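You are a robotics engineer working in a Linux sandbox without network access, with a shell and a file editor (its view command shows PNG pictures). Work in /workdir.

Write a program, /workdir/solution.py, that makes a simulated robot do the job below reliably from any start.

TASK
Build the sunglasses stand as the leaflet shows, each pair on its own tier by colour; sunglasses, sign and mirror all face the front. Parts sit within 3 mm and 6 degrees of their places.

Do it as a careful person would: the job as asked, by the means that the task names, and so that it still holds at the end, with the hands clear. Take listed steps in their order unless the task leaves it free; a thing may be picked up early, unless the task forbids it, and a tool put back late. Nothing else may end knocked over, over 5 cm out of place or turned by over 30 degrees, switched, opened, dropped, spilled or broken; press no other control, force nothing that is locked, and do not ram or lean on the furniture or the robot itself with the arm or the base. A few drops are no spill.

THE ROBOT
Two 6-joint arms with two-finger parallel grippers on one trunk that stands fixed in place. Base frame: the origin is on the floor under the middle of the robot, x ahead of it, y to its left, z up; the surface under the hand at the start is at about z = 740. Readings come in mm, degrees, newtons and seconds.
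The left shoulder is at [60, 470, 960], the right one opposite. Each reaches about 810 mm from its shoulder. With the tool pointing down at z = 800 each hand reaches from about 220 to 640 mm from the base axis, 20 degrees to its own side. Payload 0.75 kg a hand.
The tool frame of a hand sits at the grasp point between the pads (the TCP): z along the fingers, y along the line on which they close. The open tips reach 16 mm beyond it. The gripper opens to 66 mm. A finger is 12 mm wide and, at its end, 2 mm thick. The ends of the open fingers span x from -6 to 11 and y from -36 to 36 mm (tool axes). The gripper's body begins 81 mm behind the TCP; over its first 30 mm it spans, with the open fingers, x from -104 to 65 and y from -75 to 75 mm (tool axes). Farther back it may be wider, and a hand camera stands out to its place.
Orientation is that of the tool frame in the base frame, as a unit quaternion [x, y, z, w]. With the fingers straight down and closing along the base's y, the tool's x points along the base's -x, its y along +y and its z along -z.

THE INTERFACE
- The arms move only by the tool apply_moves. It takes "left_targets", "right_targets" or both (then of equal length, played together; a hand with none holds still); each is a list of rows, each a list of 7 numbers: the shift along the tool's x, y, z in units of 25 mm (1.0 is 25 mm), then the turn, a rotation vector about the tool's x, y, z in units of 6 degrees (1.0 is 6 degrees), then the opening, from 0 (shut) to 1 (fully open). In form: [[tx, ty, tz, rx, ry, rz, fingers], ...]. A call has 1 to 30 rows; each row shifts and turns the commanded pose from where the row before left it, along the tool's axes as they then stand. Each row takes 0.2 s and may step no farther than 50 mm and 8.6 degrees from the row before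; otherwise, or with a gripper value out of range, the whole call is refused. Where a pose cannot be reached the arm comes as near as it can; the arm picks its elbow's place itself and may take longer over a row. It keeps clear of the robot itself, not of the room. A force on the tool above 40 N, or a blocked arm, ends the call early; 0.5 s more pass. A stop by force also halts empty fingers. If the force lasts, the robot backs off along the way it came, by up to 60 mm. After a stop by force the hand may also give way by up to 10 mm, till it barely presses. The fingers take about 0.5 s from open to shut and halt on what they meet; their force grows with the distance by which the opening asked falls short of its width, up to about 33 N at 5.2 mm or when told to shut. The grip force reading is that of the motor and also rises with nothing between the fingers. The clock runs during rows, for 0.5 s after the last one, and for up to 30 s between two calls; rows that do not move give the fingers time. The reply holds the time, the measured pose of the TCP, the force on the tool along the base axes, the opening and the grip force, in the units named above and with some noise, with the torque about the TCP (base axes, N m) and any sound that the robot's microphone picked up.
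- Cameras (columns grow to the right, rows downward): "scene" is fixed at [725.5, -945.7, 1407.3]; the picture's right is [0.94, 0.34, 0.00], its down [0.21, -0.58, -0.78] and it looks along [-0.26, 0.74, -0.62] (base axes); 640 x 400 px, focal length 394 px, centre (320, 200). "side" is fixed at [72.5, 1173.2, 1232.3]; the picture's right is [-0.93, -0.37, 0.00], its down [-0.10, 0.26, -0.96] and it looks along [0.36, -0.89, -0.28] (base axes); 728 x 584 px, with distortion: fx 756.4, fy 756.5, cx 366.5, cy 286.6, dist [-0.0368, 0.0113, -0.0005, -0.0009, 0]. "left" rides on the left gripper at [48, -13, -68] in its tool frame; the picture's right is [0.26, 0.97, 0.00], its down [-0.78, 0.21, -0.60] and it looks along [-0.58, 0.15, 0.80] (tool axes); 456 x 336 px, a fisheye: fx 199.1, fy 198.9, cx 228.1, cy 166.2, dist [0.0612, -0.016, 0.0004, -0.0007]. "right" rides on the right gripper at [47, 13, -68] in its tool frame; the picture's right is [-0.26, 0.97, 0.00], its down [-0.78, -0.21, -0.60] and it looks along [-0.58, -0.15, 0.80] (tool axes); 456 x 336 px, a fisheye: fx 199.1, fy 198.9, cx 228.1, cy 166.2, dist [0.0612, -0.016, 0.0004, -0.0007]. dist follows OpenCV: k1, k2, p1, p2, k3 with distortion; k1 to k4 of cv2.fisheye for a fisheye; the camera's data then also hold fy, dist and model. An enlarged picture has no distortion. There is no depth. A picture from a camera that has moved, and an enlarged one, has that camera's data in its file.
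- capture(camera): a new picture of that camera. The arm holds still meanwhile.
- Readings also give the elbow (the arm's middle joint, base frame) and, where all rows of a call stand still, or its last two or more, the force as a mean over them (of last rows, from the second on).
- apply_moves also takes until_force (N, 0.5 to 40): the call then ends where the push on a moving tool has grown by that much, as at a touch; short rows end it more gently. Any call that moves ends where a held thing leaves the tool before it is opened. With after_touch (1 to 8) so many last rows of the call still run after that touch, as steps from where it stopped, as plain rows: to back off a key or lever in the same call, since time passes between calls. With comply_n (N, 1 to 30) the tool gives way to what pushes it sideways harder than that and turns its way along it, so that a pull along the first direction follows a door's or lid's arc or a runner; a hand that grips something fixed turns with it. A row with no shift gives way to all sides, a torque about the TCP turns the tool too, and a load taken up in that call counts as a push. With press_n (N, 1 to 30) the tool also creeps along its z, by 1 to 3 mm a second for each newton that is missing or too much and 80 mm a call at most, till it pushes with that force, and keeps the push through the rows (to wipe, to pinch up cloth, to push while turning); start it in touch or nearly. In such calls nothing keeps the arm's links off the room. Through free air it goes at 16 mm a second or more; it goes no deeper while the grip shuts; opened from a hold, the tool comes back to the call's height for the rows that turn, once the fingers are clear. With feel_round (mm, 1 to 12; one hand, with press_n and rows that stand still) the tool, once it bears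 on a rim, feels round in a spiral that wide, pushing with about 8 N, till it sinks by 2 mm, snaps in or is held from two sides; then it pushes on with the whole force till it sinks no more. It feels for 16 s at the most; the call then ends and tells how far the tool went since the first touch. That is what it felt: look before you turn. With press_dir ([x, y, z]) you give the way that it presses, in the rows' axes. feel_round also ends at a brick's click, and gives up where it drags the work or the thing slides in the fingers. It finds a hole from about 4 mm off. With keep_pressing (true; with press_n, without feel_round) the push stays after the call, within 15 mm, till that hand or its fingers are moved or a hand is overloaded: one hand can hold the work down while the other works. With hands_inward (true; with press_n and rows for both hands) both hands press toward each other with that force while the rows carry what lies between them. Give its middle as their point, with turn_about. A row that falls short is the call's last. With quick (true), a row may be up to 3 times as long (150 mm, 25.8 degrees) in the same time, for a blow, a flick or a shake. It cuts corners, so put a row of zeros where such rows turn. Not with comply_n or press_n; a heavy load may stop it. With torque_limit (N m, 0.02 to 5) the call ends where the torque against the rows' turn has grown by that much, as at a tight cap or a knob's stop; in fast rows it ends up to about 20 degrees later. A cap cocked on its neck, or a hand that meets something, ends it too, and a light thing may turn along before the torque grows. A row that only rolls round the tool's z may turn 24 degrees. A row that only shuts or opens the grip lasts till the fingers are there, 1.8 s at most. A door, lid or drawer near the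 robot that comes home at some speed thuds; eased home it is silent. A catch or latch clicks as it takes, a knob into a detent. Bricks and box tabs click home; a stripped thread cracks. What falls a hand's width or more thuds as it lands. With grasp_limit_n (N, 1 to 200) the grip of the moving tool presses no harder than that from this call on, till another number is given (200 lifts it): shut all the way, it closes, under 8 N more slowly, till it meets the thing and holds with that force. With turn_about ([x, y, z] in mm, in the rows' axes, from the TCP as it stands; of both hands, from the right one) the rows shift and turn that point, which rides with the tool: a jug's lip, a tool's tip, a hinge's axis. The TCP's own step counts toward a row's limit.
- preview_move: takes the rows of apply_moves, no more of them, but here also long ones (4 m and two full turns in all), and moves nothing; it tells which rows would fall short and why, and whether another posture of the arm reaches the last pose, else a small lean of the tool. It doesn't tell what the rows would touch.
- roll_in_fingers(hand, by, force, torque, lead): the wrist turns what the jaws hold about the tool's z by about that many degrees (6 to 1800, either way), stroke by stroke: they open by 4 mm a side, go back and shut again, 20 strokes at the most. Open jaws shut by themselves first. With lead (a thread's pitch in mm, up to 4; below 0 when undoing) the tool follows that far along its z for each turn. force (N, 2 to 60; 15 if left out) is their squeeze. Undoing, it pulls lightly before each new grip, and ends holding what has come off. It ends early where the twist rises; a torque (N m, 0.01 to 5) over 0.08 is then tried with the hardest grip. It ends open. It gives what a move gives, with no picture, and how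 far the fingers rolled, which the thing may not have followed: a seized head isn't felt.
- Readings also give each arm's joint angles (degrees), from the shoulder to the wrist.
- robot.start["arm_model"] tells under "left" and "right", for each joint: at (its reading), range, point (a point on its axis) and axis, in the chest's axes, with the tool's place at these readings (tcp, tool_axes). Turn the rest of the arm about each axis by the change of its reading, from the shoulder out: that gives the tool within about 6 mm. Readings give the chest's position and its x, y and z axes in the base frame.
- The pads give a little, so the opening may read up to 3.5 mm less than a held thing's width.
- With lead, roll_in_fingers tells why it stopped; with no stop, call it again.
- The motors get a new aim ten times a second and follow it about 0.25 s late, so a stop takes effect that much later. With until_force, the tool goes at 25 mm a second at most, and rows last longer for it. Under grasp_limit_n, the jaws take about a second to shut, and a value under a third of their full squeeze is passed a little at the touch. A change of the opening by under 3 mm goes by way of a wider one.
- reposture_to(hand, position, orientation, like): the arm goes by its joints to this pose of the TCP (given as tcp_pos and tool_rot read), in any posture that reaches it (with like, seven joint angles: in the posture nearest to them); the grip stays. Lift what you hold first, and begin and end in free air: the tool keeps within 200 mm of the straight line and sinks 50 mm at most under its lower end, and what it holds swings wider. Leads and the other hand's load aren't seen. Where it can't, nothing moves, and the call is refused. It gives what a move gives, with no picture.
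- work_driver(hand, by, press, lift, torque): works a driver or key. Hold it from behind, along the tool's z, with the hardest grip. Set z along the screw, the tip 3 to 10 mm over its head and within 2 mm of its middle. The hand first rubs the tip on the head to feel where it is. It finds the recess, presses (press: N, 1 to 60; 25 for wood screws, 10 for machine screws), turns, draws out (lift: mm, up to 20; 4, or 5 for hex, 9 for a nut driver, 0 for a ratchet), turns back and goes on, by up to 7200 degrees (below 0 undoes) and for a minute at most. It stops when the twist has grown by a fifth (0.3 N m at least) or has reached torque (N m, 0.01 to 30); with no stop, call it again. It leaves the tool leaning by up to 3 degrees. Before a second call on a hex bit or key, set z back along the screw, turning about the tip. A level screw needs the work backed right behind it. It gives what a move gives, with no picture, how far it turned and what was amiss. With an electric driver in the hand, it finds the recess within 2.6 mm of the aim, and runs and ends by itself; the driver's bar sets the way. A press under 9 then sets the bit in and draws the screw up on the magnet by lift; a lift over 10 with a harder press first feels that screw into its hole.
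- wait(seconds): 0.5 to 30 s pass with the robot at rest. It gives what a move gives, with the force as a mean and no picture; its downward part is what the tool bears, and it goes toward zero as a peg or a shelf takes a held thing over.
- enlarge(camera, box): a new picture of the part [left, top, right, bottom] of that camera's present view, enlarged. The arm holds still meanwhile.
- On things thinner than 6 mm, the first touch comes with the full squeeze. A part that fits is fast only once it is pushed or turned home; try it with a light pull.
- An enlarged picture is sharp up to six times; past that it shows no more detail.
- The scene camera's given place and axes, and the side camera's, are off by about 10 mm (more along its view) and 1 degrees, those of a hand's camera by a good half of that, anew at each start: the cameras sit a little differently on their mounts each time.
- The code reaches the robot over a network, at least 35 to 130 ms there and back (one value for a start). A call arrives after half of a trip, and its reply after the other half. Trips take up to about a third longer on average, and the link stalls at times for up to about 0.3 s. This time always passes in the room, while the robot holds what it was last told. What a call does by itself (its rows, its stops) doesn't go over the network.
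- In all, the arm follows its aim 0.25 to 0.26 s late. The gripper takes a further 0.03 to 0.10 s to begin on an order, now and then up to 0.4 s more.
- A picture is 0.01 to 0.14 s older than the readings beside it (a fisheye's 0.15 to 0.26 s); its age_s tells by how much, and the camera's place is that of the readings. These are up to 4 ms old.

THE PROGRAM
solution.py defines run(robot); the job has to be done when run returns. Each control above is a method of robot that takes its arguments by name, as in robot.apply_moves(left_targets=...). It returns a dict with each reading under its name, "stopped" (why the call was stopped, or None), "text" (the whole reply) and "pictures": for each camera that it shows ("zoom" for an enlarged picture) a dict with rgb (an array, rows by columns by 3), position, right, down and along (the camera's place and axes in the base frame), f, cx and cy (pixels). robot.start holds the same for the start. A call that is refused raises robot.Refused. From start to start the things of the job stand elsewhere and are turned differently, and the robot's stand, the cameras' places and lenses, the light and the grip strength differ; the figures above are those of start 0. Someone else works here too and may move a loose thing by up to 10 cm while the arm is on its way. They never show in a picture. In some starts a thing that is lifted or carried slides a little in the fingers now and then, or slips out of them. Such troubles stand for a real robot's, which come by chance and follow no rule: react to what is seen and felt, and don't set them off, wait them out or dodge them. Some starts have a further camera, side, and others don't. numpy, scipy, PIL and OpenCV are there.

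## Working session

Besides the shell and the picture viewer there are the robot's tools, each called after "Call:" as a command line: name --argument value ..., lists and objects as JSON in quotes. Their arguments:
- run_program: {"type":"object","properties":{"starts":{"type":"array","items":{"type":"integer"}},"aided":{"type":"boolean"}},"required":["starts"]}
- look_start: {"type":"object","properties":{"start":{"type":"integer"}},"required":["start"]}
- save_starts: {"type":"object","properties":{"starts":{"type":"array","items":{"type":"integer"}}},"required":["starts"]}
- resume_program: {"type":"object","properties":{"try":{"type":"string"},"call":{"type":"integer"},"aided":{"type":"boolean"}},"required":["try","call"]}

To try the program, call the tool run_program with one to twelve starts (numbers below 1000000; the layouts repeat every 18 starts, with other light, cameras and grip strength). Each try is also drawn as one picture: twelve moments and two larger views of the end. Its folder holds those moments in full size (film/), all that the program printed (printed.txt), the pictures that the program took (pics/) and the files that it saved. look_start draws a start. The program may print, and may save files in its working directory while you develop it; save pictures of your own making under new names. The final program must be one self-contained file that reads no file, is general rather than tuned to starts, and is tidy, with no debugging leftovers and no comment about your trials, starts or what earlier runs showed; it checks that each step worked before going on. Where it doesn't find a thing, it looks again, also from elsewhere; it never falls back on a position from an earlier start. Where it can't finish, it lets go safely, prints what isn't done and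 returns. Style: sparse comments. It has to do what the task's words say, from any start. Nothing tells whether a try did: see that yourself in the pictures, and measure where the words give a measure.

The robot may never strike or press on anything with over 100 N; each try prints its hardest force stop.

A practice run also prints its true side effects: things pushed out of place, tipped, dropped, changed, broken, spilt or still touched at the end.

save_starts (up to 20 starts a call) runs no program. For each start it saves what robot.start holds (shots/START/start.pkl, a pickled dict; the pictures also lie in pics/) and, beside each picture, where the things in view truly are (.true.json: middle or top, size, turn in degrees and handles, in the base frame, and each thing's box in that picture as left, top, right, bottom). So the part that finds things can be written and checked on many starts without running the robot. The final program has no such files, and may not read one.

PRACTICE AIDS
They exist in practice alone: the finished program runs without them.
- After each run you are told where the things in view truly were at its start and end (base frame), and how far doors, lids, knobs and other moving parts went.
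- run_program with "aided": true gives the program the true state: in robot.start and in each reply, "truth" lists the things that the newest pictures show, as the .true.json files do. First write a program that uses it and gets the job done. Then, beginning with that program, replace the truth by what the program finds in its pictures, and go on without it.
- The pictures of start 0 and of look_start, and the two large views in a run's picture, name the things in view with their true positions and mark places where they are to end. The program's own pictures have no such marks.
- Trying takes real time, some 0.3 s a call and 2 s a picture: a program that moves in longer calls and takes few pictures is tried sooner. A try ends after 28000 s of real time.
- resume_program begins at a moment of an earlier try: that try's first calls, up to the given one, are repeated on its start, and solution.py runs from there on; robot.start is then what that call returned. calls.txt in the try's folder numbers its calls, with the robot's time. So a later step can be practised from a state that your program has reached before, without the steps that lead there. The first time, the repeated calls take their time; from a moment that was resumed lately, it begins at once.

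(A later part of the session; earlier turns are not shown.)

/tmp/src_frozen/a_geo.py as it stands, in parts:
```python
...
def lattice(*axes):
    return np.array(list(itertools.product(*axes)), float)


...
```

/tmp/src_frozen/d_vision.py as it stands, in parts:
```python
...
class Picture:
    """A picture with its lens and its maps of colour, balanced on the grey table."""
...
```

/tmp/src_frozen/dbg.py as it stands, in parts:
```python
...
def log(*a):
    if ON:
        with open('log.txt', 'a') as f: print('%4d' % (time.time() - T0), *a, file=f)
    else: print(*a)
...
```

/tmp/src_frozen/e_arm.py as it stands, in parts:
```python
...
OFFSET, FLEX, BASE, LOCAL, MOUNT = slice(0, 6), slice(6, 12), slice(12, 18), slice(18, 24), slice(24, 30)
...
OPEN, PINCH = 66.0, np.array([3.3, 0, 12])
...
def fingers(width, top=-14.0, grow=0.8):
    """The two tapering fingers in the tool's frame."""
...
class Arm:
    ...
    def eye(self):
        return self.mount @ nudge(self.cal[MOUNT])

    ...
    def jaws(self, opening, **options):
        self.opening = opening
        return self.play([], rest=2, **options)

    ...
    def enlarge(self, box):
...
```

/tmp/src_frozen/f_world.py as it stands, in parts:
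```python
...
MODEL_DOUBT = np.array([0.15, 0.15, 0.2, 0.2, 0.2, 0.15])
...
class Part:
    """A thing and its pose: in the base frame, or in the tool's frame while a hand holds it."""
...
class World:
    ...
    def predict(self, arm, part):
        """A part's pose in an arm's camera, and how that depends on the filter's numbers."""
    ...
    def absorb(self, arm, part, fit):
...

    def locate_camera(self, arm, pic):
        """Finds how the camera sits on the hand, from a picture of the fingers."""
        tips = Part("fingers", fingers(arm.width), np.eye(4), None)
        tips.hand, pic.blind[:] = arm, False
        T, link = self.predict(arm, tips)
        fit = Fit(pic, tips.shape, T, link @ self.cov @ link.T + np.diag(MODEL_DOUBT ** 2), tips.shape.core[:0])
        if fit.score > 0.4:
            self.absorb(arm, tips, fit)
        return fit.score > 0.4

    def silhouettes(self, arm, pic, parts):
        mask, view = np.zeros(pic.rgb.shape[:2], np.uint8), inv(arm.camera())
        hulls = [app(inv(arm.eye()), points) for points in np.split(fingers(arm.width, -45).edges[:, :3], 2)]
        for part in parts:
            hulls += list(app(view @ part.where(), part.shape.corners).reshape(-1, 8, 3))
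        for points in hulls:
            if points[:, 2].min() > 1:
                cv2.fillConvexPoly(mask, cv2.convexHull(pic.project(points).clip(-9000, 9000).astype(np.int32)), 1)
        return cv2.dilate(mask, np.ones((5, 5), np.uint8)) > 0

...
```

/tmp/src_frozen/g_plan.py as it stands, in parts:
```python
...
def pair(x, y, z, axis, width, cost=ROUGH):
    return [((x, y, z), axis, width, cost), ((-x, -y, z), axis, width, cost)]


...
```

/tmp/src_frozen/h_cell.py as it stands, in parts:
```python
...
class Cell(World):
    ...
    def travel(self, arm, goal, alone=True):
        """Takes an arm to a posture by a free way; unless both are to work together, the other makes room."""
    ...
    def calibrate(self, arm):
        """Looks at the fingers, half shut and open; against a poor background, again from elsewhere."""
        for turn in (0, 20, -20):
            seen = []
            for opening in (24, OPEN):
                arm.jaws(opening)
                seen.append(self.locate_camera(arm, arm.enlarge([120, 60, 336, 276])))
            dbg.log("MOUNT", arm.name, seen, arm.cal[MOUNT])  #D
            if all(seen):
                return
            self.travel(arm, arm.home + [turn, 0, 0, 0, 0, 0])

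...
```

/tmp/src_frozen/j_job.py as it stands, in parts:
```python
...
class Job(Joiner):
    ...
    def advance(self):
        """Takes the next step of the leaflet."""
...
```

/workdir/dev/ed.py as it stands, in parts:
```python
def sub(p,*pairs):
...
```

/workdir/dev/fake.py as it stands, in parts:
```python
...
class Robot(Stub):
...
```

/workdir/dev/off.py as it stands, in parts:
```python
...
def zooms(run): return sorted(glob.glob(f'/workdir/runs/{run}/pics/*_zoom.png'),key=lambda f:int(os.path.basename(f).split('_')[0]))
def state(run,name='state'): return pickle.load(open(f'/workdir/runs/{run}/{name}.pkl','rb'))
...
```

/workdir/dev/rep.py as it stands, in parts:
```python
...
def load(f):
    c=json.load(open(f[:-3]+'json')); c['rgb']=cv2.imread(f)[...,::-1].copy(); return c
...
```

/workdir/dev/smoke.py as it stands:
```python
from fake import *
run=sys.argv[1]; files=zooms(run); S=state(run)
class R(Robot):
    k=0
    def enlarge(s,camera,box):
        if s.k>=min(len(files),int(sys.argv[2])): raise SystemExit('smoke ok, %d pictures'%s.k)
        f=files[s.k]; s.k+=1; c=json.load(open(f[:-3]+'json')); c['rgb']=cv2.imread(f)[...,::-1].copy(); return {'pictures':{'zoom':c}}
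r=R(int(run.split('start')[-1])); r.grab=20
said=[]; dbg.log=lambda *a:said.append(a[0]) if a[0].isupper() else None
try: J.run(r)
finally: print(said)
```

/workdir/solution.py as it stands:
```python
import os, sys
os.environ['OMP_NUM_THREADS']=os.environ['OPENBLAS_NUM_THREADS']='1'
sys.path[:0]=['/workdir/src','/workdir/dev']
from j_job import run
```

```bash
cd /workdir; cat src/d_vision.py
```

```text
from b_shape import *  #D

# ---------------------------------------------------------------- pictures

class Picture:
    """A picture with its lens and its maps of colour, balanced on the grey table."""

    def __init__(self, shot, white=None):
        self.rgb = shot["rgb"]
        self.size = np.array(self.rgb.shape[1::-1])
        self.f, self.c = np.array([shot["f"], shot.get("fy", shot["f"])]), np.array([shot["cx"], shot["cy"]]) - 0.5
        self.dist = shot["dist"] if shot.get("model") == "fisheye" else None
        smooth = cv2.GaussianBlur(self.rgb.astype(np.float32), (0, 0), 0.7)
        log = np.log(smooth + 12)
        light, a, b = log.mean(2), log[..., 0] - log[..., 1], log[..., 1] - log[..., 2]
        if white is None:
            grey = (np.hypot(a, b) < 0.2) & (light > 4.4) & (light < 5.5)
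            white = [float(np.median(v[grey])) for v in (light, a, b)] if grey.any() else [5.0, 0.0, 0.0]
        self.white = white
        light, a, b = light - white[0], a - white[1], b - white[2]
        R, G, B = np.moveaxis(smooth * np.exp([-white[1], 0, white[2]]).astype(np.float32), 2, 0)
        self.colour = np.dstack([(R + G + B) / 3, 2.0 * (R - G), 1.6 * (G - B)])
        warm = ramp(a + b, 0.13, 0.26) * ramp(b, 0.0, 0.08) * ramp(b - a, 0.65, 0.4)
        reddish, plain = a / (abs(b) + 0.02), ramp(np.hypot(a, b), 0.22, 0.12)
        paper = cv2.morphologyEx(light, cv2.MORPH_CLOSE, np.ones((7, 7)))
        ink = (ramp(paper - light, 0.15, 0.3) * ramp(paper, -0.3, -0.1) * plain).astype(np.float32)
        inked = cv2.blur(ink, (61, 61)) > 0.015
        page = cv2.morphologyEx(light, cv2.MORPH_CLOSE, np.ones((21, 21)))
        printed = inked * ramp(page - (np.percentile(page[inked], 80) if inked.any() else 0), -0.25, -0.12)
        walnut = warm * ramp(reddish, 0.7, 0.95)
        self.tints = np.array([
            warm * ramp(reddish, 1.05, 0.8),
            walnut,
            ramp(b - a, 0.35, 0.6) * ramp(b, 0.4, 0.6),
            ramp(a, -0.2, -0.45),
            ramp(a, 0.2, 0.35) * ramp(b, -0.05, -0.15) * ramp(a, 1.2, 0.9),
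            ramp(a, 0.6, 0.9) * ramp(b, 0.25, 0.1),
            printed,
            1 - printed,
            plain * ramp(light, -0.1, -0.45),
            plain * ramp(light, -0.6, -0.2),
            1 - walnut,
            np.ones_like(a)], np.float32)
        self.blind = np.zeros(a.shape, bool)

    def project(self, p):
        if self.dist is None:
            return p[..., :2] / np.maximum(p[..., 2:], 1.0) * self.f + self.c
        r = np.maximum(np.hypot(p[..., 0], p[..., 1]), 1e-9)
        t = np.arctan2(r, p[..., 2])
        return p[..., :2] * (t * np.polyval([*self.dist[::-1], 1], t * t) / r)[..., None] * self.f + self.c

    def rays(self, uv):
        return np.c_[(uv - self.c) / self.f, np.ones(len(uv))]

    def inside(self, uv, margin=3):
        return ((uv > margin) & (uv < self.size - 1 - margin)).all(-1)

    def shows(self, points, solids):
        uv = self.project(points)
        u, v = np.clip(np.rint(uv), 0, self.size - 1).astype(int).T
        return self.inside(uv) & (points[:, 2] > 15) & ~self.blind[v, u] & ~hidden(points, solids)

    def mask_dark(self, solids):
        """Marks as blind what is dark within the outline of these solids."""
        columns, rows = (np.linspace(0, n, 57) for n in self.size)
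        zone = hidden(300 * self.rays(lattice(columns, rows)), solids).reshape(57, 57).T
        zone = cv2.resize(np.uint8(zone), tuple(self.size)) & (self.tints[BLACK] > 0.5)
        self.blind = cv2.dilate(cv2.morphologyEx(zone, cv2.MORPH_OPEN, np.ones((9, 9))), np.ones((7, 7))) > 0


def sample(layer, uv):
    uv = uv.astype(np.float32)
    return cv2.remap(layer, uv[..., 0], uv[..., 1], cv2.INTER_LINEAR, borderMode=cv2.BORDER_REPLICATE)


def hidden(points, solids):
    """Which points are cut off from the eye by convex solids, all in the camera's frame."""
    if not len(points) or not len(solids):
        return np.zeros(len(points), bool)
    planes = np.swapaxes(solids, 0, 1).astype(np.float32)
    slope = planes[..., :3] @ points.T.astype(np.float32) + 1e-12
    meet = planes[..., 3:] / slope
    return (np.where(slope < 0, meet, 0).max(0).clip(0) < np.where(slope > 0, meet, 1).min(0).clip(max=0.996)).any(0)


def outline(shape, eye):
    """Where a shape's edges show from the eye: points, their outer sides, which are contours, which show at all."""
    E = shape.edges
    ray, n1, n2 = unit(eye - E[:, :3]), E[:, 6:9], E[:, 9:12]
    f1, f2 = (ray * n1).sum(1), (ray * n2).sum(1)
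    contour = (f1 > 0) != (f2 > 0)
    side = unit(np.cross(E[:, 3:6], ray))
    side *= np.where((side * (n1 + n2)).sum(1) < 0, -1, 1)[:, None]
    points = E[:, :3] + E[:, 12:13] * np.where(contour[:, None], side, (n1 + n2) * 0.707)
    crease = (np.minimum(f1, f2) > 0.08) & (E[:, 12] < 1.4)
    grazing = (E[:, 14] < 0) & (f1 < 0.25)
    return points, side, contour, ((contour & (abs(E[:, 14]) > 0.5)) | crease) & ~grazing


class Trace:
    """Edge evidence across the visible edges of a shape at the pose T in the camera's frame."""

    def __init__(self, pic, shape, T, screens, reach, most=500):
        points, side, contour, shows = outline(shape, inv(T)[:3, 3])
        cam = app(T, points)
        uv = pic.project(cam)
        rows = np.flatnonzero(shows & pic.inside(uv) & (cam[:, 2] > 15))
        stride = max(1, len(rows) // (2 * most))
        rows = rows[::stride]
        rows = rows[pic.shows(cam[rows], np.concatenate([moved(shape.core, T), screens]))]
        self.share = stride * len(rows) / max(1, shows.sum())
        flow = np.stack([pic.project(cam[rows] + 0.1 * axis) - uv[rows] for axis in T[:3, :3].T], 2) * 10
        along = (flow @ shape.edges[rows, 3:6, None])[..., 0]
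        keep = np.flatnonzero(norm(along, axis=1) > 0.25 * pic.f[0] / norm(cam[rows], axis=1))
        self.extent = stride * abs(shape.edges[rows[keep], 14]).sum()
        keep = keep[np.linspace(0, len(keep) - 1, min(most, len(keep))).astype(int)]
        rows, flow, along = rows[keep], flow[keep], unit(along[keep])
        self.n, self.uv, self.contour = len(rows), uv[rows], contour[rows]
        self.rows = rows  #D
        if not self.n:
            return
        tint, weight = shape.edges[rows, 13].astype(int), shape.edges[rows, 14]
        normal = along[:, ::-1] * [1, -1]
        pull = (normal[:, None] @ flow)[:, 0]
        outward = np.where((pull * side[rows]).sum(1) < 0, -1, 1)[:, None]
        coarse = np.hypot(1, shape.rough * norm(pull, axis=1, keepdims=True))  # close by, the model's flaws show
        normal, along, pull = normal * outward * coarse, along * coarse, pull * outward / coarse
        self.normal = normal  #D
        self.slope = np.c_[pull, np.radians(np.cross(points[rows], pull))]
        self.weight = abs(weight) * np.where(self.contour | (weight < 0), 1, 0.5)
        self.swell = (self.contour & (weight > 0.5)) * np.hypot(0.08 * norm(pull, axis=1), 0.25)

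        steps = np.arange(-reach - 3, reach + 4)
        grid = self.uv[:, None] + steps[:, None] * normal[:, None]
        a, b, c = (sample(pic.colour, grid + k * along[:, None]) for k in (-1.5, 0, 1.5))
        mean = (a + b + c) / 3
        step = norm(mean[:, 4:-2] - mean[:, 2:-4], axis=2)
        contrast = np.maximum(step - 0.8 * norm(a - c, axis=2)[:, 3:-3], 0) / (mean[:, 3:-3, 0] + 25)
        dye = np.zeros(grid.shape[:2], np.float32)
        for k in np.unique(tint):
            dye[tint == k] = sample(pic.tints[k], grid[tint == k])
        inner, outer = np.maximum(dye[:, :-6], dye[:, 1:-5]), dye[:, 6:]
        rim = (self.contour & (weight > 0.5) & (tint != ANY))[:, None]
        suits = np.where(rim, inner * (1 - 0.45 * outer), np.maximum(inner, outer))
        strength = contrast / (contrast + 0.08) * (0.12 + 0.88 * suits) * pic.inside(grid[:, 3:-3], 1)
        peak = (step[:, 1:-1] >= step[:, :-2]) & (step[:, 1:-1] > step[:, 2:])
        curve = np.minimum(step[:, :-2] - 2 * step[:, 1:-1] + step[:, 2:], -1e-6)
        spot, value = peak * (steps[4:-4] + 0.5 * (step[:, :-2] - step[:, 2:]) / curve), peak * strength[:, 1:-1]
        best = np.argsort(-value, axis=1)[:, :5]
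        self.spot, self.value = np.take_along_axis(spot, best, 1), np.take_along_axis(value, best, 1)

    def match(self, shift, sigma):
        """Each sample's distance to its likeliest edge, and its weight."""
        gap = self.spot - shift[:, None]
        w = self.value ** 2 * np.exp(-0.5 * (gap / sigma) ** 2)
        total = w.sum(1)
        return (w * gap).sum(1) / (total + 1e-9), self.weight * total / (total + 0.08)

    def score(self, shift):
        """The mean support of the edges, and that of the edges which fix the worst supported direction."""
        support = (self.value * np.exp(-0.5 * (self.spot - shift[:, None]) ** 2)).max(1)
        weights = self.weight * (unit(self.slope[:, :3]) ** 4).T
        return support @ self.weight / self.weight.sum(), ((weights @ support + 2) / (weights.sum(1) + 4)).min()


def fill(pic, shape, T, screens):
    """How much of what should show of a shape has the right tint."""
    spots = shape.spots[(unit(inv(T)[:3, 3] - shape.spots[:, :3]) * shape.spots[:, 3:6]).sum(1) > 0.2]
    cam = app(T, spots[:, :3])
    shows = pic.shows(cam, np.concatenate([moved(shape.core, T), screens]))
    u, v = np.rint(pic.project(cam[shows])).astype(int).T
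    return (pic.tints[spots[shows, 6].astype(int), v, u].sum() + 1.5) / (shows.sum() + 2)


class Fit:
    """A shape's pose fitted to a picture's edges, from the guess T with covariance cov in the shape's frame."""

    def __init__(self, pic, shape, T, cov, screens):
        self.good = self.score = self.weakest = self.fill = self.facing = self.n = self.extent = self.strain = 0
        self.root = np.linalg.cholesky(cov)

        def trace(v, reach, most):
            return Trace(pic, shape, T @ nudge(self.root @ v), screens, reach, most)

        v = np.zeros(6)
        first = trace(v, 2, 60)
        self.expected = first.share
        if first.n < 8:
            return
        reach = int(np.clip(2.5 * np.percentile(norm(first.slope @ self.root, axis=1), 75), 5, 70))
        ranked, sigmas = [], (4, 3, 2, 2, 1.5, 1, 1) if reach > 6 else (2.5, 2, 1.5, 1, 1)
        for start in [v] + (self.starts(trace(v, reach, 220), reach) if reach > 6 else []):
            tr = trace(start, 10, 220)
            if tr.n >= 8:
                end, (score, weakest) = self.settle(tr, start, sigmas)
                ranked.append(((0.75 * score + 0.25 * weakest) * min(1, tr.n / 30) - 0.004 * end @ end, end))
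        v = max(ranked, key=lambda r: r[0])[1] if ranked else v
        for sigmas in ((2, 1.5, 1, 1), (1, 0.8, 0.8, 0.8)):
            tr = trace(v, 6, 500)
            if tr.n < 8:
                return
            v, scores = self.settle(tr, v, sigmas)
        self.T, self.n, self.extent, self.strain = T @ nudge(self.root @ v), tr.n, tr.extent, norm(v)
        self.score, self.weakest, self.fill = *scores, fill(pic, shape, self.T, screens)
        self.facing = self.fill - fill(pic, shape, self.T @ HALF_TURN, screens)
        needed = np.clip(0.27 + 0.055 * self.strain + (self.fill < 0.65), 0.3, 0.38) if reach > 20 else 0.3
        needed = max(needed, 0.08 * self.strain)
        shaded = (self.score > 0.55 or not shape.plain) and self.weakest > 0.3 and self.strain < 2
        self.good = self.score > needed and self.weakest > 0.15 and (self.fill > 0.3 or shaded) and self.n > 25
        self.trace = tr  #D

    def starts(self, tr, reach):
        slope, blur, grid = tr.slope @ self.root, max(1.5, reach / 12), np.arange(-reach, reach + 1)
        table = (tr.value[:, None] * np.exp(-0.5 * ((tr.spot[:, None] - grid[:, None]) / blur) ** 2)).max(2)
        table = np.pad(table * tr.weight[:, None], ((0, 0), (1, 1))).astype(np.float32)
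        cloud = RNG.normal(size=(1500, 6)) * RNG.uniform(0.3, 1.3, (1500, 1))
        for jitter in (0.3, 0.12, 0):
            index = np.clip(np.rint(cloud @ slope.T).astype(int) + reach + 1, 0, 2 * reach + 2)
            cloud = cloud[np.argsort(0.004 * tr.n * (cloud ** 2).sum(1) - table[np.arange(tr.n), index].sum(1))]
            if jitter:
                cloud = np.repeat(cloud[:100], 15, 0)
                cloud += jitter * RNG.normal(size=cloud.shape) * (np.arange(1500) % 15 > 0)[:, None]
        starts = []
        for v in cloud[:300]:
            if len(starts) < 4 and all(norm(slope @ (v - s)) > 1.5 * blur * np.sqrt(tr.n) for s in starts):
                starts.append(v)
        return starts

    def settle(self, tr, v, sigmas):
        """Least squares on the matched edges; a seventh unknown takes up that outlines look a little fat or thin."""
        slope, v, d = np.c_[tr.slope @ self.root, tr.swell], np.r_[v, 0], np.zeros(7)
        for sigma in sigmas:
            gap, w = tr.match(slope @ d, sigma)
            weighted = slope.T * w * 0.2 / sigma ** 2
            d = d + np.linalg.solve(weighted @ slope + np.eye(7), weighted @ gap - v - d)
        gap, w = tr.match(slope @ d, sigmas[-1])
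        w = w * 0.2 / sigmas[-1] ** 2
        shared = (tr.slope.T * w) @ tr.swell
        share = shared / (w @ tr.swell ** 2 + 1)
        self.info = (tr.slope.T * w) @ tr.slope - np.outer(share, shared)
        self.pull = (tr.slope.T * w) @ gap - share * ((w * tr.swell) @ gap - d[6])
        return (v + d)[:6], tr.score(slope @ d)
```

```bash
cd /workdir; cat > /tmp/m1.py <<'EOF'
import glob,re,numpy as np
np.set_printoptions(precision=1,suppress=True,linewidth=150)
rows=[]
for f in sorted(glob.glob('/workdir/runs/03[1-7]*/log.txt')):
    for l in open(f):
        if 'MOUNT' in l:
            m=re.findall(r'\[([^\]]*)\]',l)
            v=np.array(m[1].split(),float)
            rows.append(v)
            if 'False' in m[0] or np.abs(v[:3]/[4,4,9]).max()>2.0: print(f[14:26],l.strip())
rows=np.array(rows); print(len(rows),rows.mean(0),rows.std(0))
EOF
python /tmp/m1.py; cat dev/fake.py | head -120
```

```text
033_start181 7 MOUNT left [np.True_, np.True_] [11.  -0.2 -3.8  0.4 -0.1 -0.9]
034_start194 4 MOUNT right [np.True_, np.True_] [ 1.   9.  -5.1  0.  -0.1  0.1]
034_start197 3 MOUNT right [np.True_, np.True_] [ 2.6  2.2 19.9 -0.2  0.2 -0.4]
036_start6/l 5 MOUNT left [np.True_, np.True_] [ 8.5 -3.1  7.   0.4 -0.  -0.6]
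037_start214 13 MOUNT left [np.False_, np.False_] [0. 0. 0. 0. 0. 0.]
037_start214 19 MOUNT left [np.False_, np.False_] [0. 0. 0. 0. 0. 0.]
037_start214 23 MOUNT left [np.False_, np.True_] [ 7.4 -2.1 16.8 -0.2  0.3 -0.1]
037_start219 6 MOUNT left [np.True_, np.True_] [ 8.4  2.3 -0.2  0.1  0.1 -0. ]
106 [ 0.5  0.7 -0.2  0.1 -0.   0. ] [3.7 3.2 6.8 0.2 0.3 0.4]
from off import *
import j_job as J, e_arm, traceback
e_arm.FRICTION[:]=0; e_arm.GIVE[:]=0; e_arm.DRAG[:]=0; e_arm.Arm.anchor=lambda s:None
NAME={'stand plinth':'plinth','tier beam':'beam','stand post':'post'}
class Robot(Stub):
    def __init__(s,st):
        super().__init__(st); s.T={n:pose(s.start[n+'_tcp_pos'],Rotation.from_quat(s.start[n+'_tool_rot']).as_matrix()) for n in('left','right')}; s.t=0; s.grab=0
    def apply_moves(s,left_targets=None,right_targets=None,**o):
        n='left' if left_targets else 'right'; rows=left_targets or right_targets; s.t+=.2*len(rows)+.7
        for r in rows: s.T[n]=s.T[n]@nudge(np.array(r[:6])*[25,25,25,6,6,6])
        return {n+'_tcp_pos':s.T[n][:3,3],n+'_tool_rot':Rotation.from_matrix(s.T[n][:3,:3]).as_quat(),n+'_grip_width':r[6]*66 or s.grab,n+'_force':[0,0,0],'stopped':None,'text':''}
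class Fake(J.Job):
    def look(s,arm,points,*first): arm.robot.t+=1.5; return list(first)
    def find_missing(s): pass
    def close_on(s,part,arm,g,*a):
        arm.robot.grab=J.GRIPS[part.kind].widths[g]-1; s.n+=1; G=J.GRIPS[part.kind].poses[g]; part.score=.6; s.note.append('%s%s%d%s'%(dbg.short(part.kind)[:2],arm.name[0].upper(),round(np.degrees(np.arctan2(G[2,0],-G[2,2]))),'s'*int(J.GRIPS[part.kind].skews[g]!=0))); return super().close_on(part,arm,g,*a)
    def set_down(s,*a): s.note[-1]='('+s.note[-1]+')'; return super().set_down(*a)
    def hand_over(s,*a): s.note.append('PASS'); return super().hand_over(*a)
    def pull(s,*a): s.note.append('PULL'); return super().pull(*a)
    def tenon_shows(s,*a): return True
    def recover(s): s.note.append('!'); super().recover()
    def survey(s): s.mark_bounds()
EXTRA=pickle.load(open('/workdir/dev/extra.pkl','rb')) if os.path.exists('/workdir/dev/extra.pkl') else {}
POOL=None
def make(st):
    W=Fake(Robot(st)); W.n=0; W.note=[]
    for t in truth(st):
        k=NAME.get(t['name'],t['name'])
        if 'sungl' in k: k={762:'yellow',761:'teal',763:'pink'}[round(t['centre'][2])]+' sunglasses'
        W.add(k,flat(*t['centre'][:2],TABLE,t['yaw']),on_table(1,1))
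    for k,T in EXTRA[st%18].items(): W.add(k,T,on_table(1,1))
    if st>=100:
        r=np.random.default_rng(st); global POOL
        POOL=POOL or [make(i) for i in range(18)]
        mid=lambda V:np.mean([p.T[1,3] for p in V.parts if p.kind in('holder','leaflet') or 'sungl' in p.kind])
        y0=mid(W); edge=290 if st%18 in(6,16) else 245; old={p:p.T for p in W.parts}
        for _ in range(200):
            done=[p for p in W.parts if p.kind=='leaflet']; ok=True
            order=[W.the(k) for k in('holder','yellow sunglasses','teal sunglasses','pink sunglasses','plinth')]+[p for k in('beam','temple bar','grooved bar','cap','post') for p in W.parts if p.kind==k]
            for p in order:
                for n in range(60):
                    V=POOL[r.integers(18)]; q=r.choice([q for q in V.parts if q.kind==p.kind])
                    yaw=heading(q.T[:3,0])+r.normal()*6
                    if p.kind in('grooved bar','cap','post') or p.kind in('beam','temple bar') and abs(yaw%180-90)>20: yaw=r.uniform(0,360)
                    if p.kind=='plinth': yaw+=90*r.integers(4)
                    T=flat(q.T[0,3]+r.normal()*12,q.T[1,3]+y0-mid(V)+r.normal()*15,TABLE,yaw); pts=app(T,p.shape.edges[::3,:3])
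                    reach=min(norm((T[:3,3]-a.shoulder)[:2]) for a in W.arms)
                    if J.Obstacles([(d.shape,d.T) for d in done]).distance(pts[None],table=False)[0]>(14 if 'sungl' in p.kind else 19) and pts[:,0].min()>edge and T[0,3]<765 and reach<(720 if p.kind in('grooved bar','temple bar') else 700): p.T=T; done.append(p); break
                else: ok=False; break
            if ok: break
        for k in J.SLOTS: W.the(k).T=W.the('holder').T@inv(old[W.the('holder')])@old[W.the(k)]
        for a in W.arms: a.cal[OFFSET]=r.normal(size=6)*[1,.8,1,2,1.2,2]
    elif st>=18:
        r=np.random.default_rng(st); M=pose((r.uniform(-10,10),r.uniform(-30,30),0))@about([450,0,0],r.uniform(-4,4))
        for p in W.parts: p.T=M@p.T
        for a in W.arms: a.cal[OFFSET]=r.normal(size=6)*[1,.8,1,2,1.2,2]
        for p in r.permutation([p for p in W.parts if p.kind not in('leaflet','holder','sign','mirror') and 'sungl' not in p.kind]):
            for _ in range(3):
                T=p.T@flat(0,0,0,r.uniform(0,360) if p.kind!='plinth' else 90*r.integers(4)+r.uniform(-10,10)); pts=app(T,p.shape.edges[::5,:3])
                if W.obstacles(p).distance(pts[None],table=False)[0]>12 and pts[:,0].min()>245: p.T=T; break
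    return W
if __name__=='__main__':
    v=len(sys.argv)>2; SAID=[]; J.print=lambda *a:SAID.append(str(a[-1]))
    if not v: dbg.log=lambda *a:None
    for st in eval(sys.argv[1]):
        if st%18 not in EXTRA: continue
        W=make(st); t=time.time(); err=''; SAID.clear()
        try: err=W.build(); err='FAIL '+err if err else ''
        except (Trouble,KeyError) as e: err="FAIL "+SAID[-1]
        print(st,'cpu %.0f robot %.0f picks %d'%(time.time()-t,W.arms[0].robot.t,W.n),W.site is not None and W.site[:2,3].round(),err,set(SAID) or '',' '.join(W.note),flush=True)
```

```bash
cd /workdir/dev; PYTHONPATH=. python - <<'EOF'
from ed import sub
sub('f_world',(('    def locate_camera(self, arm, pic):','    def silhouettes('),'''    def locate_camera(self, arm, shots):
        """Finds how the camera sits on the hand, from (picture, opening) pairs of the fingers; tells whether it did."""
        cal, cov, results = arm.cal, self.cov, []
        for start in lattice(*[(0, -1.6, 1.6)] * 3):
            arm.cal, self.cov, scores = cal.copy(), cov.copy(), []
            arm.cal[MOUNT][:3] += start * np.sqrt(np.diag(cov)[arm.span][MOUNT][:3])
            for pic, opening in shots:
                tips = Part("fingers", fingers(opening), np.eye(4), None)
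                tips.hand, pic.blind[:] = arm, False
                T, link = self.predict(arm, tips)
                fit = Fit(pic, tips.shape, T, link @ self.cov @ link.T + np.diag(MODEL_DOUBT ** 2), tips.shape.core[:0])
                scores.append(fit.score)
                if fit.score > 0.3:
                    self.absorb(arm, tips, fit)
            results.append((min(scores), arm.cal, self.cov))
            self.trials = [(round(r[0], 2), r[1][MOUNT][:3].round(1).tolist()) for r in results]  #D
            if min(scores) > 0.72:
                break
        score, arm.cal, self.cov = max([*results, (0.5, cal, cov)], key=lambda result: result[0])
        return score > 0.5

    def silhouettes('''))
sub('h_cell',(('        for turn in (0, 20, -20):','    def survey('),'''        for turn in (20, -20, 0, 40):
            shots = []
            for opening in (24, OPEN):
                arm.jaws(opening)
                shots.append((arm.enlarge([120, 60, 336, 276]), arm.width))
            found = self.locate_camera(arm, shots)
            dbg.log("MOUNT", arm.name, [found], arm.cal[MOUNT], max(self.trials)[0], len(self.trials))  #D
            if found:
                return
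            self.travel(arm, arm.home + [turn, 0, 0, 0, 0, 0])

    def survey('''))
EOF
cat ed.py; grep -n "def locate_camera" -A24 ../src/f_world.py | tail -8; grep -n "def calibrate" -A18 ../src/h_cell.py; cat off.py
```

```text
def sub(p,*pairs):
    p='/workdir/src/'+p+'.py'; s=open(p).read()
    for a,b in pairs:
        if isinstance(a,tuple):
            i=s.index(a[0]); j=s.index(a[1],i+1) if a[1] else len(s); s=s[:i]+b+s[j:]; continue
        assert s.count(a)==1,(p,a,s.count(a))
        s=s.replace(a,b)
    open(p,'w').write(s)
161-                break
162-        score, arm.cal, self.cov = max([*results, (0.5, cal, cov)], key=lambda result: result[0])
163-        return score > 0.5
164-
165-    def silhouettes(    def silhouettes(self, arm, pic, parts):
166-        mask, view = np.zeros(pic.rgb.shape[:2], np.uint8), inv(arm.camera())
167-        hulls = [app(inv(arm.eye()), points) for points in np.split(fingers(arm.width, -45).edges[:, :3], 2)]
168-        for part in parts:
220:    def calibrate(self, arm):
221-        """Looks at the fingers, half shut and open; against a poor background, again from elsewhere."""
222-        for turn in (20, -20, 0, 40):
223-            shots = []
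224-            for opening in (24, OPEN):
225-                arm.jaws(opening)
226-                shots.append((arm.enlarge([120, 60, 336, 276]), arm.width))
227-            found = self.locate_camera(arm, shots)
228-            dbg.log("MOUNT", arm.name, [found], arm.cal[MOUNT], max(self.trials)[0], len(self.trials))  #D
229-            if found:
230-                return
231-            self.travel(arm, arm.home + [turn, 0, 0, 0, 0, 0])
232-
233-    def survey(    def survey(self):
234-        for arm in self.arms:
235-            self.calibrate(arm)
236-        for x, y in [(360, 330), (380, 110), (560, 110), (560, 350)]:
237-            self.scan(np.array([x, y, TABLE + 15]))
238-        for y in (240, 450, 0, -250, -500):
import os; os.environ['OMP_NUM_THREADS']=os.environ['OPENBLAS_NUM_THREADS']='1'
from dv import *
import h_cell as h_job, dbg
class Stub:
    class Refused(Exception): pass
    def __init__(s,st): s.start=pickle.load(open(f'/workdir/shots/{st%18}/start.pkl','rb'))
def zooms(run): return sorted(glob.glob(f'/workdir/runs/{run}/pics/*_zoom.png'),key=lambda f:int(os.path.basename(f).split('_')[0]))
def state(run,name='state'): return pickle.load(open(f'/workdir/runs/{run}/{name}.pkl','rb'))
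def picture(run,L):
    f=zooms(run)[L.get('shot',L['n']+3)]; c=json.load(open(f[:-3]+'json')); c['rgb']=cv2.imread(f)[...,::-1].copy()
    return Picture(c,L['white'])
def replay(run,n,S=None,cls=None):
    S=S or state(run); L=[l for l in S['looks'] if l['n']==n][0]
    W=(cls or h_job.Cell)(Stub(int(run.split('start')[-1]))); arm=[a for a in W.arms if a.name==L['arm']][0]
    arm.mount=L['eye']; arm.q=arm.ik(L['C']@inv(L['eye'])); arm.width=L['width']; W.cov*=.1**2
    for k,T,h,b,_ in L['parts']:
        p=W.add(k,T,on_table(1,.5)); p.built=b
        if h: W.put(p,inv(arm.tool())@T,np.array([1,1,1,1,1,1.]),arm); arm.held=p
    pic=picture(run,L); pic.mask_dark(moved(fingers(arm.width,-60,3).screen,inv(arm.eye())))
    return W,arm,pic
```

```bash
cd /workdir/dev; sed -i 's/    def silhouettes(    def silhouettes(/    def silhouettes(/' ../src/f_world.py; sed -i 's/    def survey(    def survey(/    def survey(/' ../src/h_cell.py
cat > /tmp/t4.py <<'EOF'
from fake import *
import off, d_vision as D, re, glob
runs=[os.path.basename(r) for r in sorted(glob.glob('/workdir/runs/03[3-7]*'))]
for run in runs[int(sys.argv[1])::2]:
    files=zooms(run); job=J.Job(Robot(int(run.split('start')[-1])))
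    olds=[l for l in open('/workdir/runs/%s/log.txt'%run) if 'MOUNT' in l]
    if not olds: continue
    S=state(run)
    for k,l in enumerate(olds):
        arm=job.arms['left' in l]; shots=[]
        white=[L['white'] for L in S['looks'] if L['arm']==arm.name][0]
        for f,w in zip(files[2*k:2*k+2],(24,66)):
            c=json.load(open(f[:-3]+'json')); c['rgb']=cv2.imread(f)[...,::-1].copy()
            shots.append((D.Picture(c,white),w))
        cal,cov=arm.cal.copy(),job.cov.copy(); t=time.time()
        ok=job.locate_camera(arm,shots); old=np.array(re.findall(r'\[([^\]]*)\]',l)[1].split(),float)
        best=max(job.trials); rival=max([r for r in job.trials if norm(np.subtract(r[1],best[1]))>2],default=None)
        print(run[-3:],arm.name[0],ok,len(job.trials),'%.2f'%best[0],arm.cal[J.MOUNT][:3],'d %.1f'%norm((arm.cal[J.MOUNT]-old)[:3]),rival and (float(rival[0]),rival[1]),'%.0fs'%(time.time()-t),flush=True)
        arm.cal,job.cov=cal,cov
EOF
(PYTHONPATH=. python /tmp/t4.py 0 > /tmp/a0.txt 2>&1 &  PYTHONPATH=. python /tmp/t4.py 1 > /tmp/a1.txt 2>&1; wait); cat /tmp/a0.txt /tmp/a1.txt | sort | awk '$4>1 || $0 ~ /False/ || $0 ~ /d [1-9]/ || $0 ~ /d 0.[4-9]/'; cat /tmp/a0.txt /tmp/a1.txt | wc -l
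```

```text
  File "/tmp/t4.py", line 1, in <module>
  File "/tmp/t4.py", line 1, in <module>
  File "/workdir/dev/dv.py", line 2, in <module>
  File "/workdir/dev/dv.py", line 2, in <module>
  File "/workdir/dev/fake.py", line 1, in <module>
  File "/workdir/dev/fake.py", line 1, in <module>
  File "/workdir/dev/off.py", line 2, in <module>
  File "/workdir/dev/off.py", line 2, in <module>
  File "/workdir/src/a_geo.py", line 4, in <module>
  File "/workdir/src/a_geo.py", line 4, in <module>
  File "/workdir/src/b_shape.py", line 1, in <module>
  File "/workdir/src/b_shape.py", line 1, in <module>
  File "/workdir/src/c_parts.py", line 1, in <module>
  File "/workdir/src/c_parts.py", line 1, in <module>
  File "/workdir/src/f_world.py", line 1, in <module>
  File "/workdir/src/f_world.py", line 1, in <module>
ModuleNotFoundError: No module named 'cv2'
ModuleNotFoundError: No module named 'cv2'
Traceback (most recent call last):
Traceback (most recent call last):
42
```

```bash
cd /workdir/dev; cat r.sh; echo $PYTHONPATH; which python; cat fk.sh use.sh sum.sh
```

```text
#!/bin/bash
cd /workdir/dev; OMP_NUM_THREADS=1 python - "$@"
/bin/python
#!/bin/bash
cd /workdir/dev; export OMP_NUM_THREADS=1
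python fake.py "list($1)[0::2]" > /tmp/f0.txt 2>&1 & python fake.py "list($1)[1::2]" > /tmp/f1.txt 2>&1; wait
cat /tmp/f0.txt /tmp/f1.txt | sort -n | awk -v w=${2:-90} '/FAIL|Error|File/{print substr($0,1,330);next}{print substr($0,1,w)}'
#!/bin/bash
# use.sh module [run call]
sed -i "s/^from .* import run/from $1 import run/" /workdir/solution.py; [ -n "$2" ] && echo "$2 $3" > /workdir/dev/res.txt; true
#!/bin/bash
for d in /workdir/runs/$1*; do echo -n "${d##*start}: "; grep -E 'GRASP|RESULT|try |TROUBLE|forget|REPLY|PASS|RESEAT' $d/log.txt | awk '/GRASP/{k=substr($3,1,2); if($3=="temple")k="tb"; printf " %s%s",k,(/ left /?"L":"R")} /  try/{printf "%s",($4=="True"?"+":"-")} /TROUBLE/{printf " T"} /RESULT/{printf "r"} /REPLY/{printf " S"} /forget/{printf " F"} /PASS/{printf " PASS"} /RESEAT/{printf " RESEAT"}'; echo; done
```

```bash
cd /workdir/dev; export PYTHONPATH=.:$PYTHONPATH; (python /tmp/t4.py 0 > /tmp/a0.txt 2>&1 &  python /tmp/t4.py 1 > /tmp/a1.txt 2>&1; wait); cat /tmp/a0.txt /tmp/a1.txt | sort | awk '$4>1 || $0 ~ /False/ || $0 ~ /d [1-9]/ || $0 ~ /d 0.[4-9]/'; cat /tmp/a0.txt /tmp/a1.txt | wc -l
```

```text
181 l True 27 0.59 [10.   -1.33 -4.65] d 1.7 (0.41, [10.9, -2.5, 4.0]) 1s
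181 r True 1 0.75 [ 2.04  6.33 -1.13] d 0.8 None 0s
187 l True 27 0.71 [0.2  6.14 5.75] d 1.2 (0.23, [2.7, 9.3, -2.1]) 1s
187 r True 1 0.75 [-5.53 -0.98  2.09] d 1.5 None 0s
189 l True 1 0.74 [-4.67  0.66 -3.28] d 0.8 None 0s
189 r True 27 0.72 [ -3.41   4.06 -13.18] d 1.3 (0.31, [-0.9, -1.3, 7.3]) 1s
190 l True 27 0.71 [-6.2  -0.65 -1.57] d 2.5 (0.39, [-2.9, -1.6, 7.0]) 1s
190 r True 1 0.76 [ -5.19  -0.91 -12.6 ] d 1.8 None 0s
191 l True 27 0.59 [-0.95 -0.14  6.63] d 1.8 (0.19, [6.4, -6.4, -14.4]) 1s
191 r True 1 0.74 [-2.61  0.42  1.41] d 1.3 None 0s
192 l True 27 0.60 [-0.5   3.26 11.96] d 0.6 (0.21, [0.0, -6.4, -14.4]) 1s
192 r True 27 0.65 [-0.06 -3.66 -0.4 ] d 0.8 (0.26, [-5.0, -5.7, 16.1]) 1s
193 l True 27 0.57 [5.78 0.6  7.18] d 0.8 (0.43, [4.8, 1.0, 5.0]) 1s
193 r True 27 0.68 [1.3  0.07 9.11] d 1.2 (0.21, [-6.4, -6.4, -14.4]) 1s
194 l True 27 0.62 [ 1.39 -1.6  -0.54] d 1.6 None 1s
194 r True 1 0.81 [-0.1   7.61 -5.31] d 1.8 None 0s
195 l True 27 0.59 [ 0.66 -1.02 -7.6 ] d 0.3 (0.17, [-6.4, 6.4, 14.4]) 1s
195 r True 27 0.69 [ 2.08 -1.22 -4.88] d 0.4 None 1s
196 l True 27 0.68 [-6.48 -0.19  3.34] d 2.2 (0.21, [-2.7, -1.4, 8.7]) 1s
196 r True 1 0.78 [ 3.33 -4.62  1.43] d 1.2 None 0s
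197 l True 27 0.64 [-4.75 -0.66 -2.71] d 0.5 (0.48, [-2.8, -1.6, 0.9]) 1s
198 l True 27 0.54 [-8.    4.14 -3.13] d 1.4 (0.31, [-3.7, 1.7, 12.8]) 1s
198 r True 1 0.79 [ 0.81  2.63 -1.41] d 0.8 None 0s
199 l True 27 0.58 [ 4.76 -0.72  6.09] d 2.5 None 1s
199 r True 27 0.72 [ 2.47  3.94 -3.58] d 1.0 (0.22, [-6.4, -6.4, -14.4]) 1s
200 l True 27 0.69 [-2.07 -3.64  2.29] d 1.0 None 1s
200 r True 27 0.72 [ 2.17 -0.38  6.23] d 1.0 (0.19, [-6.4, -6.4, -14.4]) 1s
201 l True 27 0.62 [-0.76  5.89 -0.87] d 1.6 (0.31, [-0.3, -0.2, 5.6]) 1s
201 r True 1 0.73 [-1.66  1.54  1.73] d 1.1 None 0s
202 l True 27 0.59 [-0.02  1.58  9.09] d 1.3 (0.26, [-4.5, 3.3, -6.3]) 1s
202 r True 1 0.79 [  6.06  -2.75 -14.35] d 2.2 None 0s
203 l True 27 0.65 [ 0.82  5.79 -3.63] d 1.5 (0.26, [6.4, -6.4, -14.4]) 1s
203 r True 27 0.68 [  1.91  -5.13 -14.25] d 0.8 (0.29, [2.4, -1.0, -18.8]) 1s
204 l True 27 0.62 [ 2.45 -1.91 -4.74] d 1.9 (0.11, [-6.4, 6.4, 14.4]) 1s
204 r True 1 0.72 [-2.98  0.57  0.65] d 1.3 None 0s
205 l True 27 0.70 [ 1.71 -2.42 -9.11] d 2.4 (0.39, [3.7, -3.2, 1.4]) 1s
205 r True 1 0.78 [-4.05  0.1   7.92] d 1.2 None 0s
206 l True 27 0.56 [-2.24  0.6  -7.07] d 1.8 None 1s
206 r True 1 0.73 [-1.9   0.61  3.53] d 1.8 None 0s
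207 l True 27 0.65 [3.93 2.72 8.59] d 1.5 (0.52, [5.7, 0.9, 14.8]) 1s
207 r True 1 0.75 [ 0.3  -1.86  2.22] d 1.8 None 0s
208 l True 27 0.58 [  5.37   0.08 -14.08] d 2.4 (0.33, [6.5, -1.4, -1.5]) 1s
208 r True 1 0.73 [1.97 2.42 1.97] d 1.3 None 0s
209 l True 27 0.60 [ 0.26  1.81 -3.62] d 1.8 None 1s
209 r True 1 0.79 [-1.12  6.22  5.85] d 0.9 None 0s
210 l True 27 0.58 [ 2.07  1.17 10.02] d 0.9 (0.29, [-5.1, 5.0, -13.7]) 1s
210 r True 27 0.68 [1.91 4.21 0.  ] d 1.1 (0.33, [2.3, -5.5, 10.3]) 1s
211 l True 27 0.62 [5.85 2.59 5.47] d 0.7 (0.31, [1.7, 3.6, -9.1]) 1s
211 r True 1 0.76 [2.   4.17 0.54] d 1.0 None 0s
212 l True 27 0.59 [ 6.84 -2.09 -9.84] d 1.1 (0.32, [4.5, -7.2, 8.9]) 1s
212 r True 1 0.81 [6.51 2.7  6.42] d 0.8 None 0s
213 l True 27 0.66 [-4.26 -1.43 -4.73] d 0.8 (0.24, [-0.6, -2.7, 0.7]) 1s
213 r True 27 0.66 [-2.68  4.66  6.92] d 0.9 (0.19, [-6.4, -6.4, -14.4]) 1s
214 l True 1 0.77 [ 5.13 10.33  0.95] d 11.6 None 0s
214 l True 1 0.78 [ 5.18 10.34  0.87] d 20.3 None 0s
214 l True 27 0.64 [ 4.95 10.35  0.71] d 11.5 (0.52, [7.1, 8.6, 8.0]) 1s
214 r True 1 0.74 [-3.76  4.49 -6.17] d 1.4 None 0s
215 l True 27 0.63 [ 3.17 -5.71 -7.76] d 2.0 (0.23, [-6.4, 6.4, 0.0]) 1s
215 r True 27 0.70 [ 0.52  2.9  -3.9 ] d 1.3 None 1s
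216 l True 27 0.55 [ 4.11  5.82 -3.22] d 1.6 (0.46, [6.1, 4.2, 3.8]) 1s
216 r True 27 0.67 [-3.33  6.31 -9.52] d 1.1 (0.31, [-4.8, -0.8, -1.4]) 1s
217 l True 27 0.64 [ 0.27 -2.17  1.4 ] d 2.4 None 1s
217 r True 1 0.77 [-5.23  3.24  7.98] d 1.4 None 0s
218 l True 27 0.72 [ 0.12 -0.37 -0.07] d 1.3 None 1s
218 r True 27 0.69 [  5.35  -2.99 -11.49] d 1.3 (0.43, [2.3, -4.1, -5.4]) 1s
219 l True 27 0.54 [ 7.28  1.32 -1.1 ] d 1.7 (0.28, [1.4, -2.7, 9.5]) 1s
219 r True 27 0.68 [ 0.6  -3.55  5.79] d 1.0 None 1s
220 l True 27 0.68 [-0.85  1.27  3.59] d 0.6 (0.17, [6.4, -6.4, -14.4]) 1s
220 r True 1 0.81 [ 2.04 -2.26 -0.33] d 0.5 None 0s
221 l True 27 0.55 [0.78 3.12 7.12] d 1.7 (0.22, [-0.1, 3.7, 2.6]) 1s
221 r True 27 0.64 [-3.09  0.59  8.3 ] d 1.4 None 1s
222 l True 27 0.54 [ 8.55  4.28 -7.06] d 2.2 (0.31, [6.2, -2.1, 12.1]) 1s
222 r True 1 0.72 [2.61 4.67 7.53] d 1.6 None 0s
223 l True 27 0.72 [-2.59 -1.71  0.75] d 1.0 None 1s
223 r True 1 0.75 [ 1.25 -1.28 -3.97] d 0.6 None 0s
224 l True 27 0.55 [ 3.32  0.76 -6.31] d 1.4 (0.12, [1.3, -2.7, 11.9]) 1s
224 r True 1 0.77 [0.23 1.87 6.68] d 1.0 None 0s
225 l True 1 0.73 [ 1.99 -3.41  8.95] d 1.1 None 0s
225 r True 1 0.74 [ 1.12  1.44 -1.66] d 1.2 None 0s
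rt6 l True 27 0.61 [ 8.59 -3.17  7.08] d 0.1 (0.35, [7.1, -2.7, -1.9]) 1s
rt6 r True 27 0.68 [-6.38 -5.45 -0.78] d 0.3 (0.33, [-3.9, -4.5, -11.3]) 1s
t14 l True 27 0.63 [ 4.09 -4.11 -0.47] d 0.8 (0.28, [1.0, -1.8, -8.4]) 1s
t14 r True 1 0.74 [  1.11  -2.63 -10.86] d 0.4 None 0s
86
```

```bash
cd /workdir/dev; python - <<'EOF'
from ed import sub
sub('f_world',('''    def locate_camera(self, arm, shots):
        """Finds how the camera sits on the hand, from (picture, opening) pairs of the fingers; tells whether it did."""''','''    def locate_camera(self, arm, shots, needed):
        """Finds how the camera sits on the hand, from (picture, opening) pairs of the fingers; tells whether it did."""'''),
('[*results, (0.5, cal, cov)]','[*results, (needed, cal, cov)]'),('return score > 0.5','return score > needed'))
sub('h_cell',('for turn in (20, -20, 0, 40):','for turn, needed in ((20, 0.53), (-20, 0.5), (0, 0.45), (0, 0.35)):'),('self.locate_camera(arm, shots)','self.locate_camera(arm, shots, needed)'))
sub('j_job',('''        while self.setbacks < 9:
            try:''','''        furthest = 0
        while self.setbacks < 9:
            try:'''),('''                self.advance()
                self.setbacks = 0
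''','''                self.advance()
                if len(self.stand) > furthest:
                    furthest, self.setbacks = len(self.stand), 0
'''))
sub('g_plan',('''    return [((0, 0, half + 8), Y, 6, 0), *pair(64, 0, half + 4, Y, 6),
            *(((x, y, half + 11), X, 3.2, ROUGH) for x in (-69.5, 69.5) for y in (30, 70))]
''','''    """Only the front is gripped, as the temples are hinged."""
    return [((0, 0, half + 8), Y, 6, 0), *pair(64, 0, half + 4, Y, 6)]
'''))
EOF
./fk.sh "range(18)" 150; grep -h "GRASP.*sungl" /workdir/runs/03[3-7]*/log.txt | sed 's/.* at //' | tr -d '[]' | awk '{printf "%d %d\n",($1<0?-$1:$1),$2}' | sort | uniq -c
```

```text
0 cpu 29 robot 1027 picks 24 [348.  10.]   (teL0) (poR0) plR0 siL18 beR9 tbR0 gbR0 yeL0 poR0 beR0 tbR0 (gbR45s) gbR18 teL9 poR18 beR-27 tbR-9 (gbR36s)
1 cpu 28 robot 989 picks 23 [378. -68.]   (poR0) (beR0) plR9 siL-18 beR0 tbR9 gbR36 yeL-18 poR0 beR0 tbR18 (gbR27s) gbR0 teR-18 poR0 beR18 tbR36 (gbR-
2 cpu 30 robot 974 picks 22 [348. -20.]   (gbR0) (poR0) plL-45 siL0 beR0 tbR9 gbR0 yeL0 poR0 beR0 tbR18 (gbR45s) gbR0 teL0 poR9 beR18 tbR36 gbR-45 piL
3 cpu 33 robot 1036 picks 24 [330.  28.]   (poR0) (poR0) (poR0) plR9 siL0 beR0 tbR0 gbR-18 yeL0 poR0 beR0 tbR0 gbR-27 teL0 poR0 beR9 (tbR45s) tbR0 (gb
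4 cpu 26 robot 937 picks 20 [348.  -2.]   plR0 siL27 beR0 tbR18 gbR18 yeL9 poR0 beR18 tbR36 gbR18 teL36 poR54 beR18 (tbR36s) tbR36 gbR-9 piL45 poR-54 
5 cpu 34 robot 1053 picks 24 [360. -80.]   (poR0) plR0 (piR54) (gbR-45s) siL9 beR0 tbR0 gbR0 yeL18 poR0 beR0 (tbR45s) tbR0 gbR0 teL18 poR18 beR0 (tbR3
6 cpu 31 robot 1014 picks 22 [336. -20.]   (teL0) (poR0) plR0 plR0 siL-27 beR0 tbR18 gbR0 yeL18 poR0 beR0 tbR36 gbR18 teL27 poR9 beR45 tbR36 gbR18 piL
7 cpu 38 robot 1213 picks 29 [330. -32.]   siL9 (teR0) (poR0) (poR0) (piL0) (poR-9) plR-45 siL45 PASS siR-27 beR0 tbR9 gbR9 yeL18 poR0 beR0 tbR18 gbR-
8 cpu 34 robot 1031 picks 24 [ 330. -110.]   (gbR0) plR0 (gbR45s) siL0 beR0 tbR0 gbR0 yeL18 poR0 beR0 tbR0 gbR0 teR0 poR-9 beR27 (tbR45s) tbR0 gbR18 (
9 cpu 33 robot 1197 picks 26 [577. 121.]   (gbL0) (piL0) siL36 beL18 (tbR0) tbL18 gbL18 yeL27 poL27 beL-36 (tbR0) tbL18 gbL45 teL27 poL18 beL-54 (tbR4
10 cpu 36 robot 1090 picks 26 [348.  88.]   (teL0) (piL0) plR27 plL0 siL18 beR18 tbR9 gbR27 yeL0 poL9 beR18 tbR9 gbR27 teL0 poR27 beR27 (tbR45s) tbR18
11 cpu 35 robot 1094 picks 25 [348.  -8.]   (poL0) (teL0) (poL0) (poR0) plR27 siL18 beR0 tbR36 gbR0 yeL9 poL0 beR9 tbR45 PASS tbL36 gbR0 teL18 poL0 be
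12 cpu 26 robot 991 picks 22 [348.  58.]   (teL0) (piL0) plL0 siL0 beR9 tbR0 gbR18 yeL0 poL0 beR27 tbR9 gbR27 teL0 poR36 beR45 tbR18 (gbR-45s) gbR27 p
13 cpu 30 robot 957 picks 21 [348. -32.]   (poR0) plR27 siL45 PASS siR-27 beR0 tbR18 gbR0 yeL27 poL0 beR0 tbR27 gbR0 teL36 poR0 beR18 tbR36 gbR45 piL4
14 cpu 25 robot 944 picks 21 [432. -35.]   (poR45) (gbR-36) siL0 beR9 tbR18 gbR0 yeL9 poR9 beR18 tbR27 gbR-27 teL18 poR27 beR27 tbR36 (gbR45s) gbR9 pi
15 cpu 34 robot 1054 picks 24 [348. -20.]   (poL0) (teL0) (piL9) (piL0) (poR18) plR-45 siL0 beR0 tbR9 gbR0 yeL0 poR0 beR0 tbR9 gbR36 teL0 poL18 beR18 
16 cpu 36 robot 1096 picks 25 [360. -20.]   (teL0) (poR0) plR27 siL36 PASS siR-27 beR0 tbR18 gbR36 yeL27 poL0 beR9 tbR27 gbR-36 teL45 poR9 beR18 (tbR4
17 cpu 31 robot 995 picks 23 [348. -92.]   siL45 (poR0) plR0 siL27 beR0 tbR0 gbR0 yeL18 poR0 beR0 tbR0 gbR0 teL18 poR0 beR0 (tbR45s) tbR9 (gbR-45s) gb
    149 0 0
      5 69 30
      2 69 70
```

```bash
cd /workdir/dev; OMP_NUM_THREADS=1 python smoke.py 030_start160 25 | tail -2; ./use.sh j_job; cat ../solution.py
```

```text
['MOUNT', 'MOUNT', 'MOUNT', 'MOUNT', 'MOUNT', 'MOUNT', 'MOUNT', 'MOUNT']
import os, sys
os.environ['OMP_NUM_THREADS']=os.environ['OPENBLAS_NUM_THREADS']='1'
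sys.path[:0]=['/workdir/src','/workdir/dev']
from j_job import run
smoke ok, 25 pictures
```

```bash
cd /workdir/dev; cat smoke.py
```

```text
from fake import *
run=sys.argv[1]; files=zooms(run); S=state(run)
class R(Robot):
    k=0
    def enlarge(s,camera,box):
        if s.k>=min(len(files),int(sys.argv[2])): raise SystemExit('smoke ok, %d pictures'%s.k)
        f=files[s.k]; s.k+=1; c=json.load(open(f[:-3]+'json')); c['rgb']=cv2.imread(f)[...,::-1].copy(); return {'pictures':{'zoom':c}}
r=R(int(run.split('start')[-1])); r.grab=20
said=[]; dbg.log=lambda *a:said.append(a[0]) if a[0].isupper() else None
try: J.run(r)
finally: print(said)
```

```bash
cd /workdir/dev; OMP_NUM_THREADS=1 python smoke.py 037_start220 25 2>&1| tail -2; grep MOUNT ../runs/030_start160/log.txt
```

```text
['MOUNT', 'MOUNT', 'IDENTIFY']
smoke ok, 25 pictures
   4 MOUNT right [np.True_, np.True_] [-0.3  2.8 -2.   0.2 -0.1  0.2]
   6 MOUNT left [np.True_, np.True_] [-2.3  3.2 -4.8  0.8  0.7  0. ]
```

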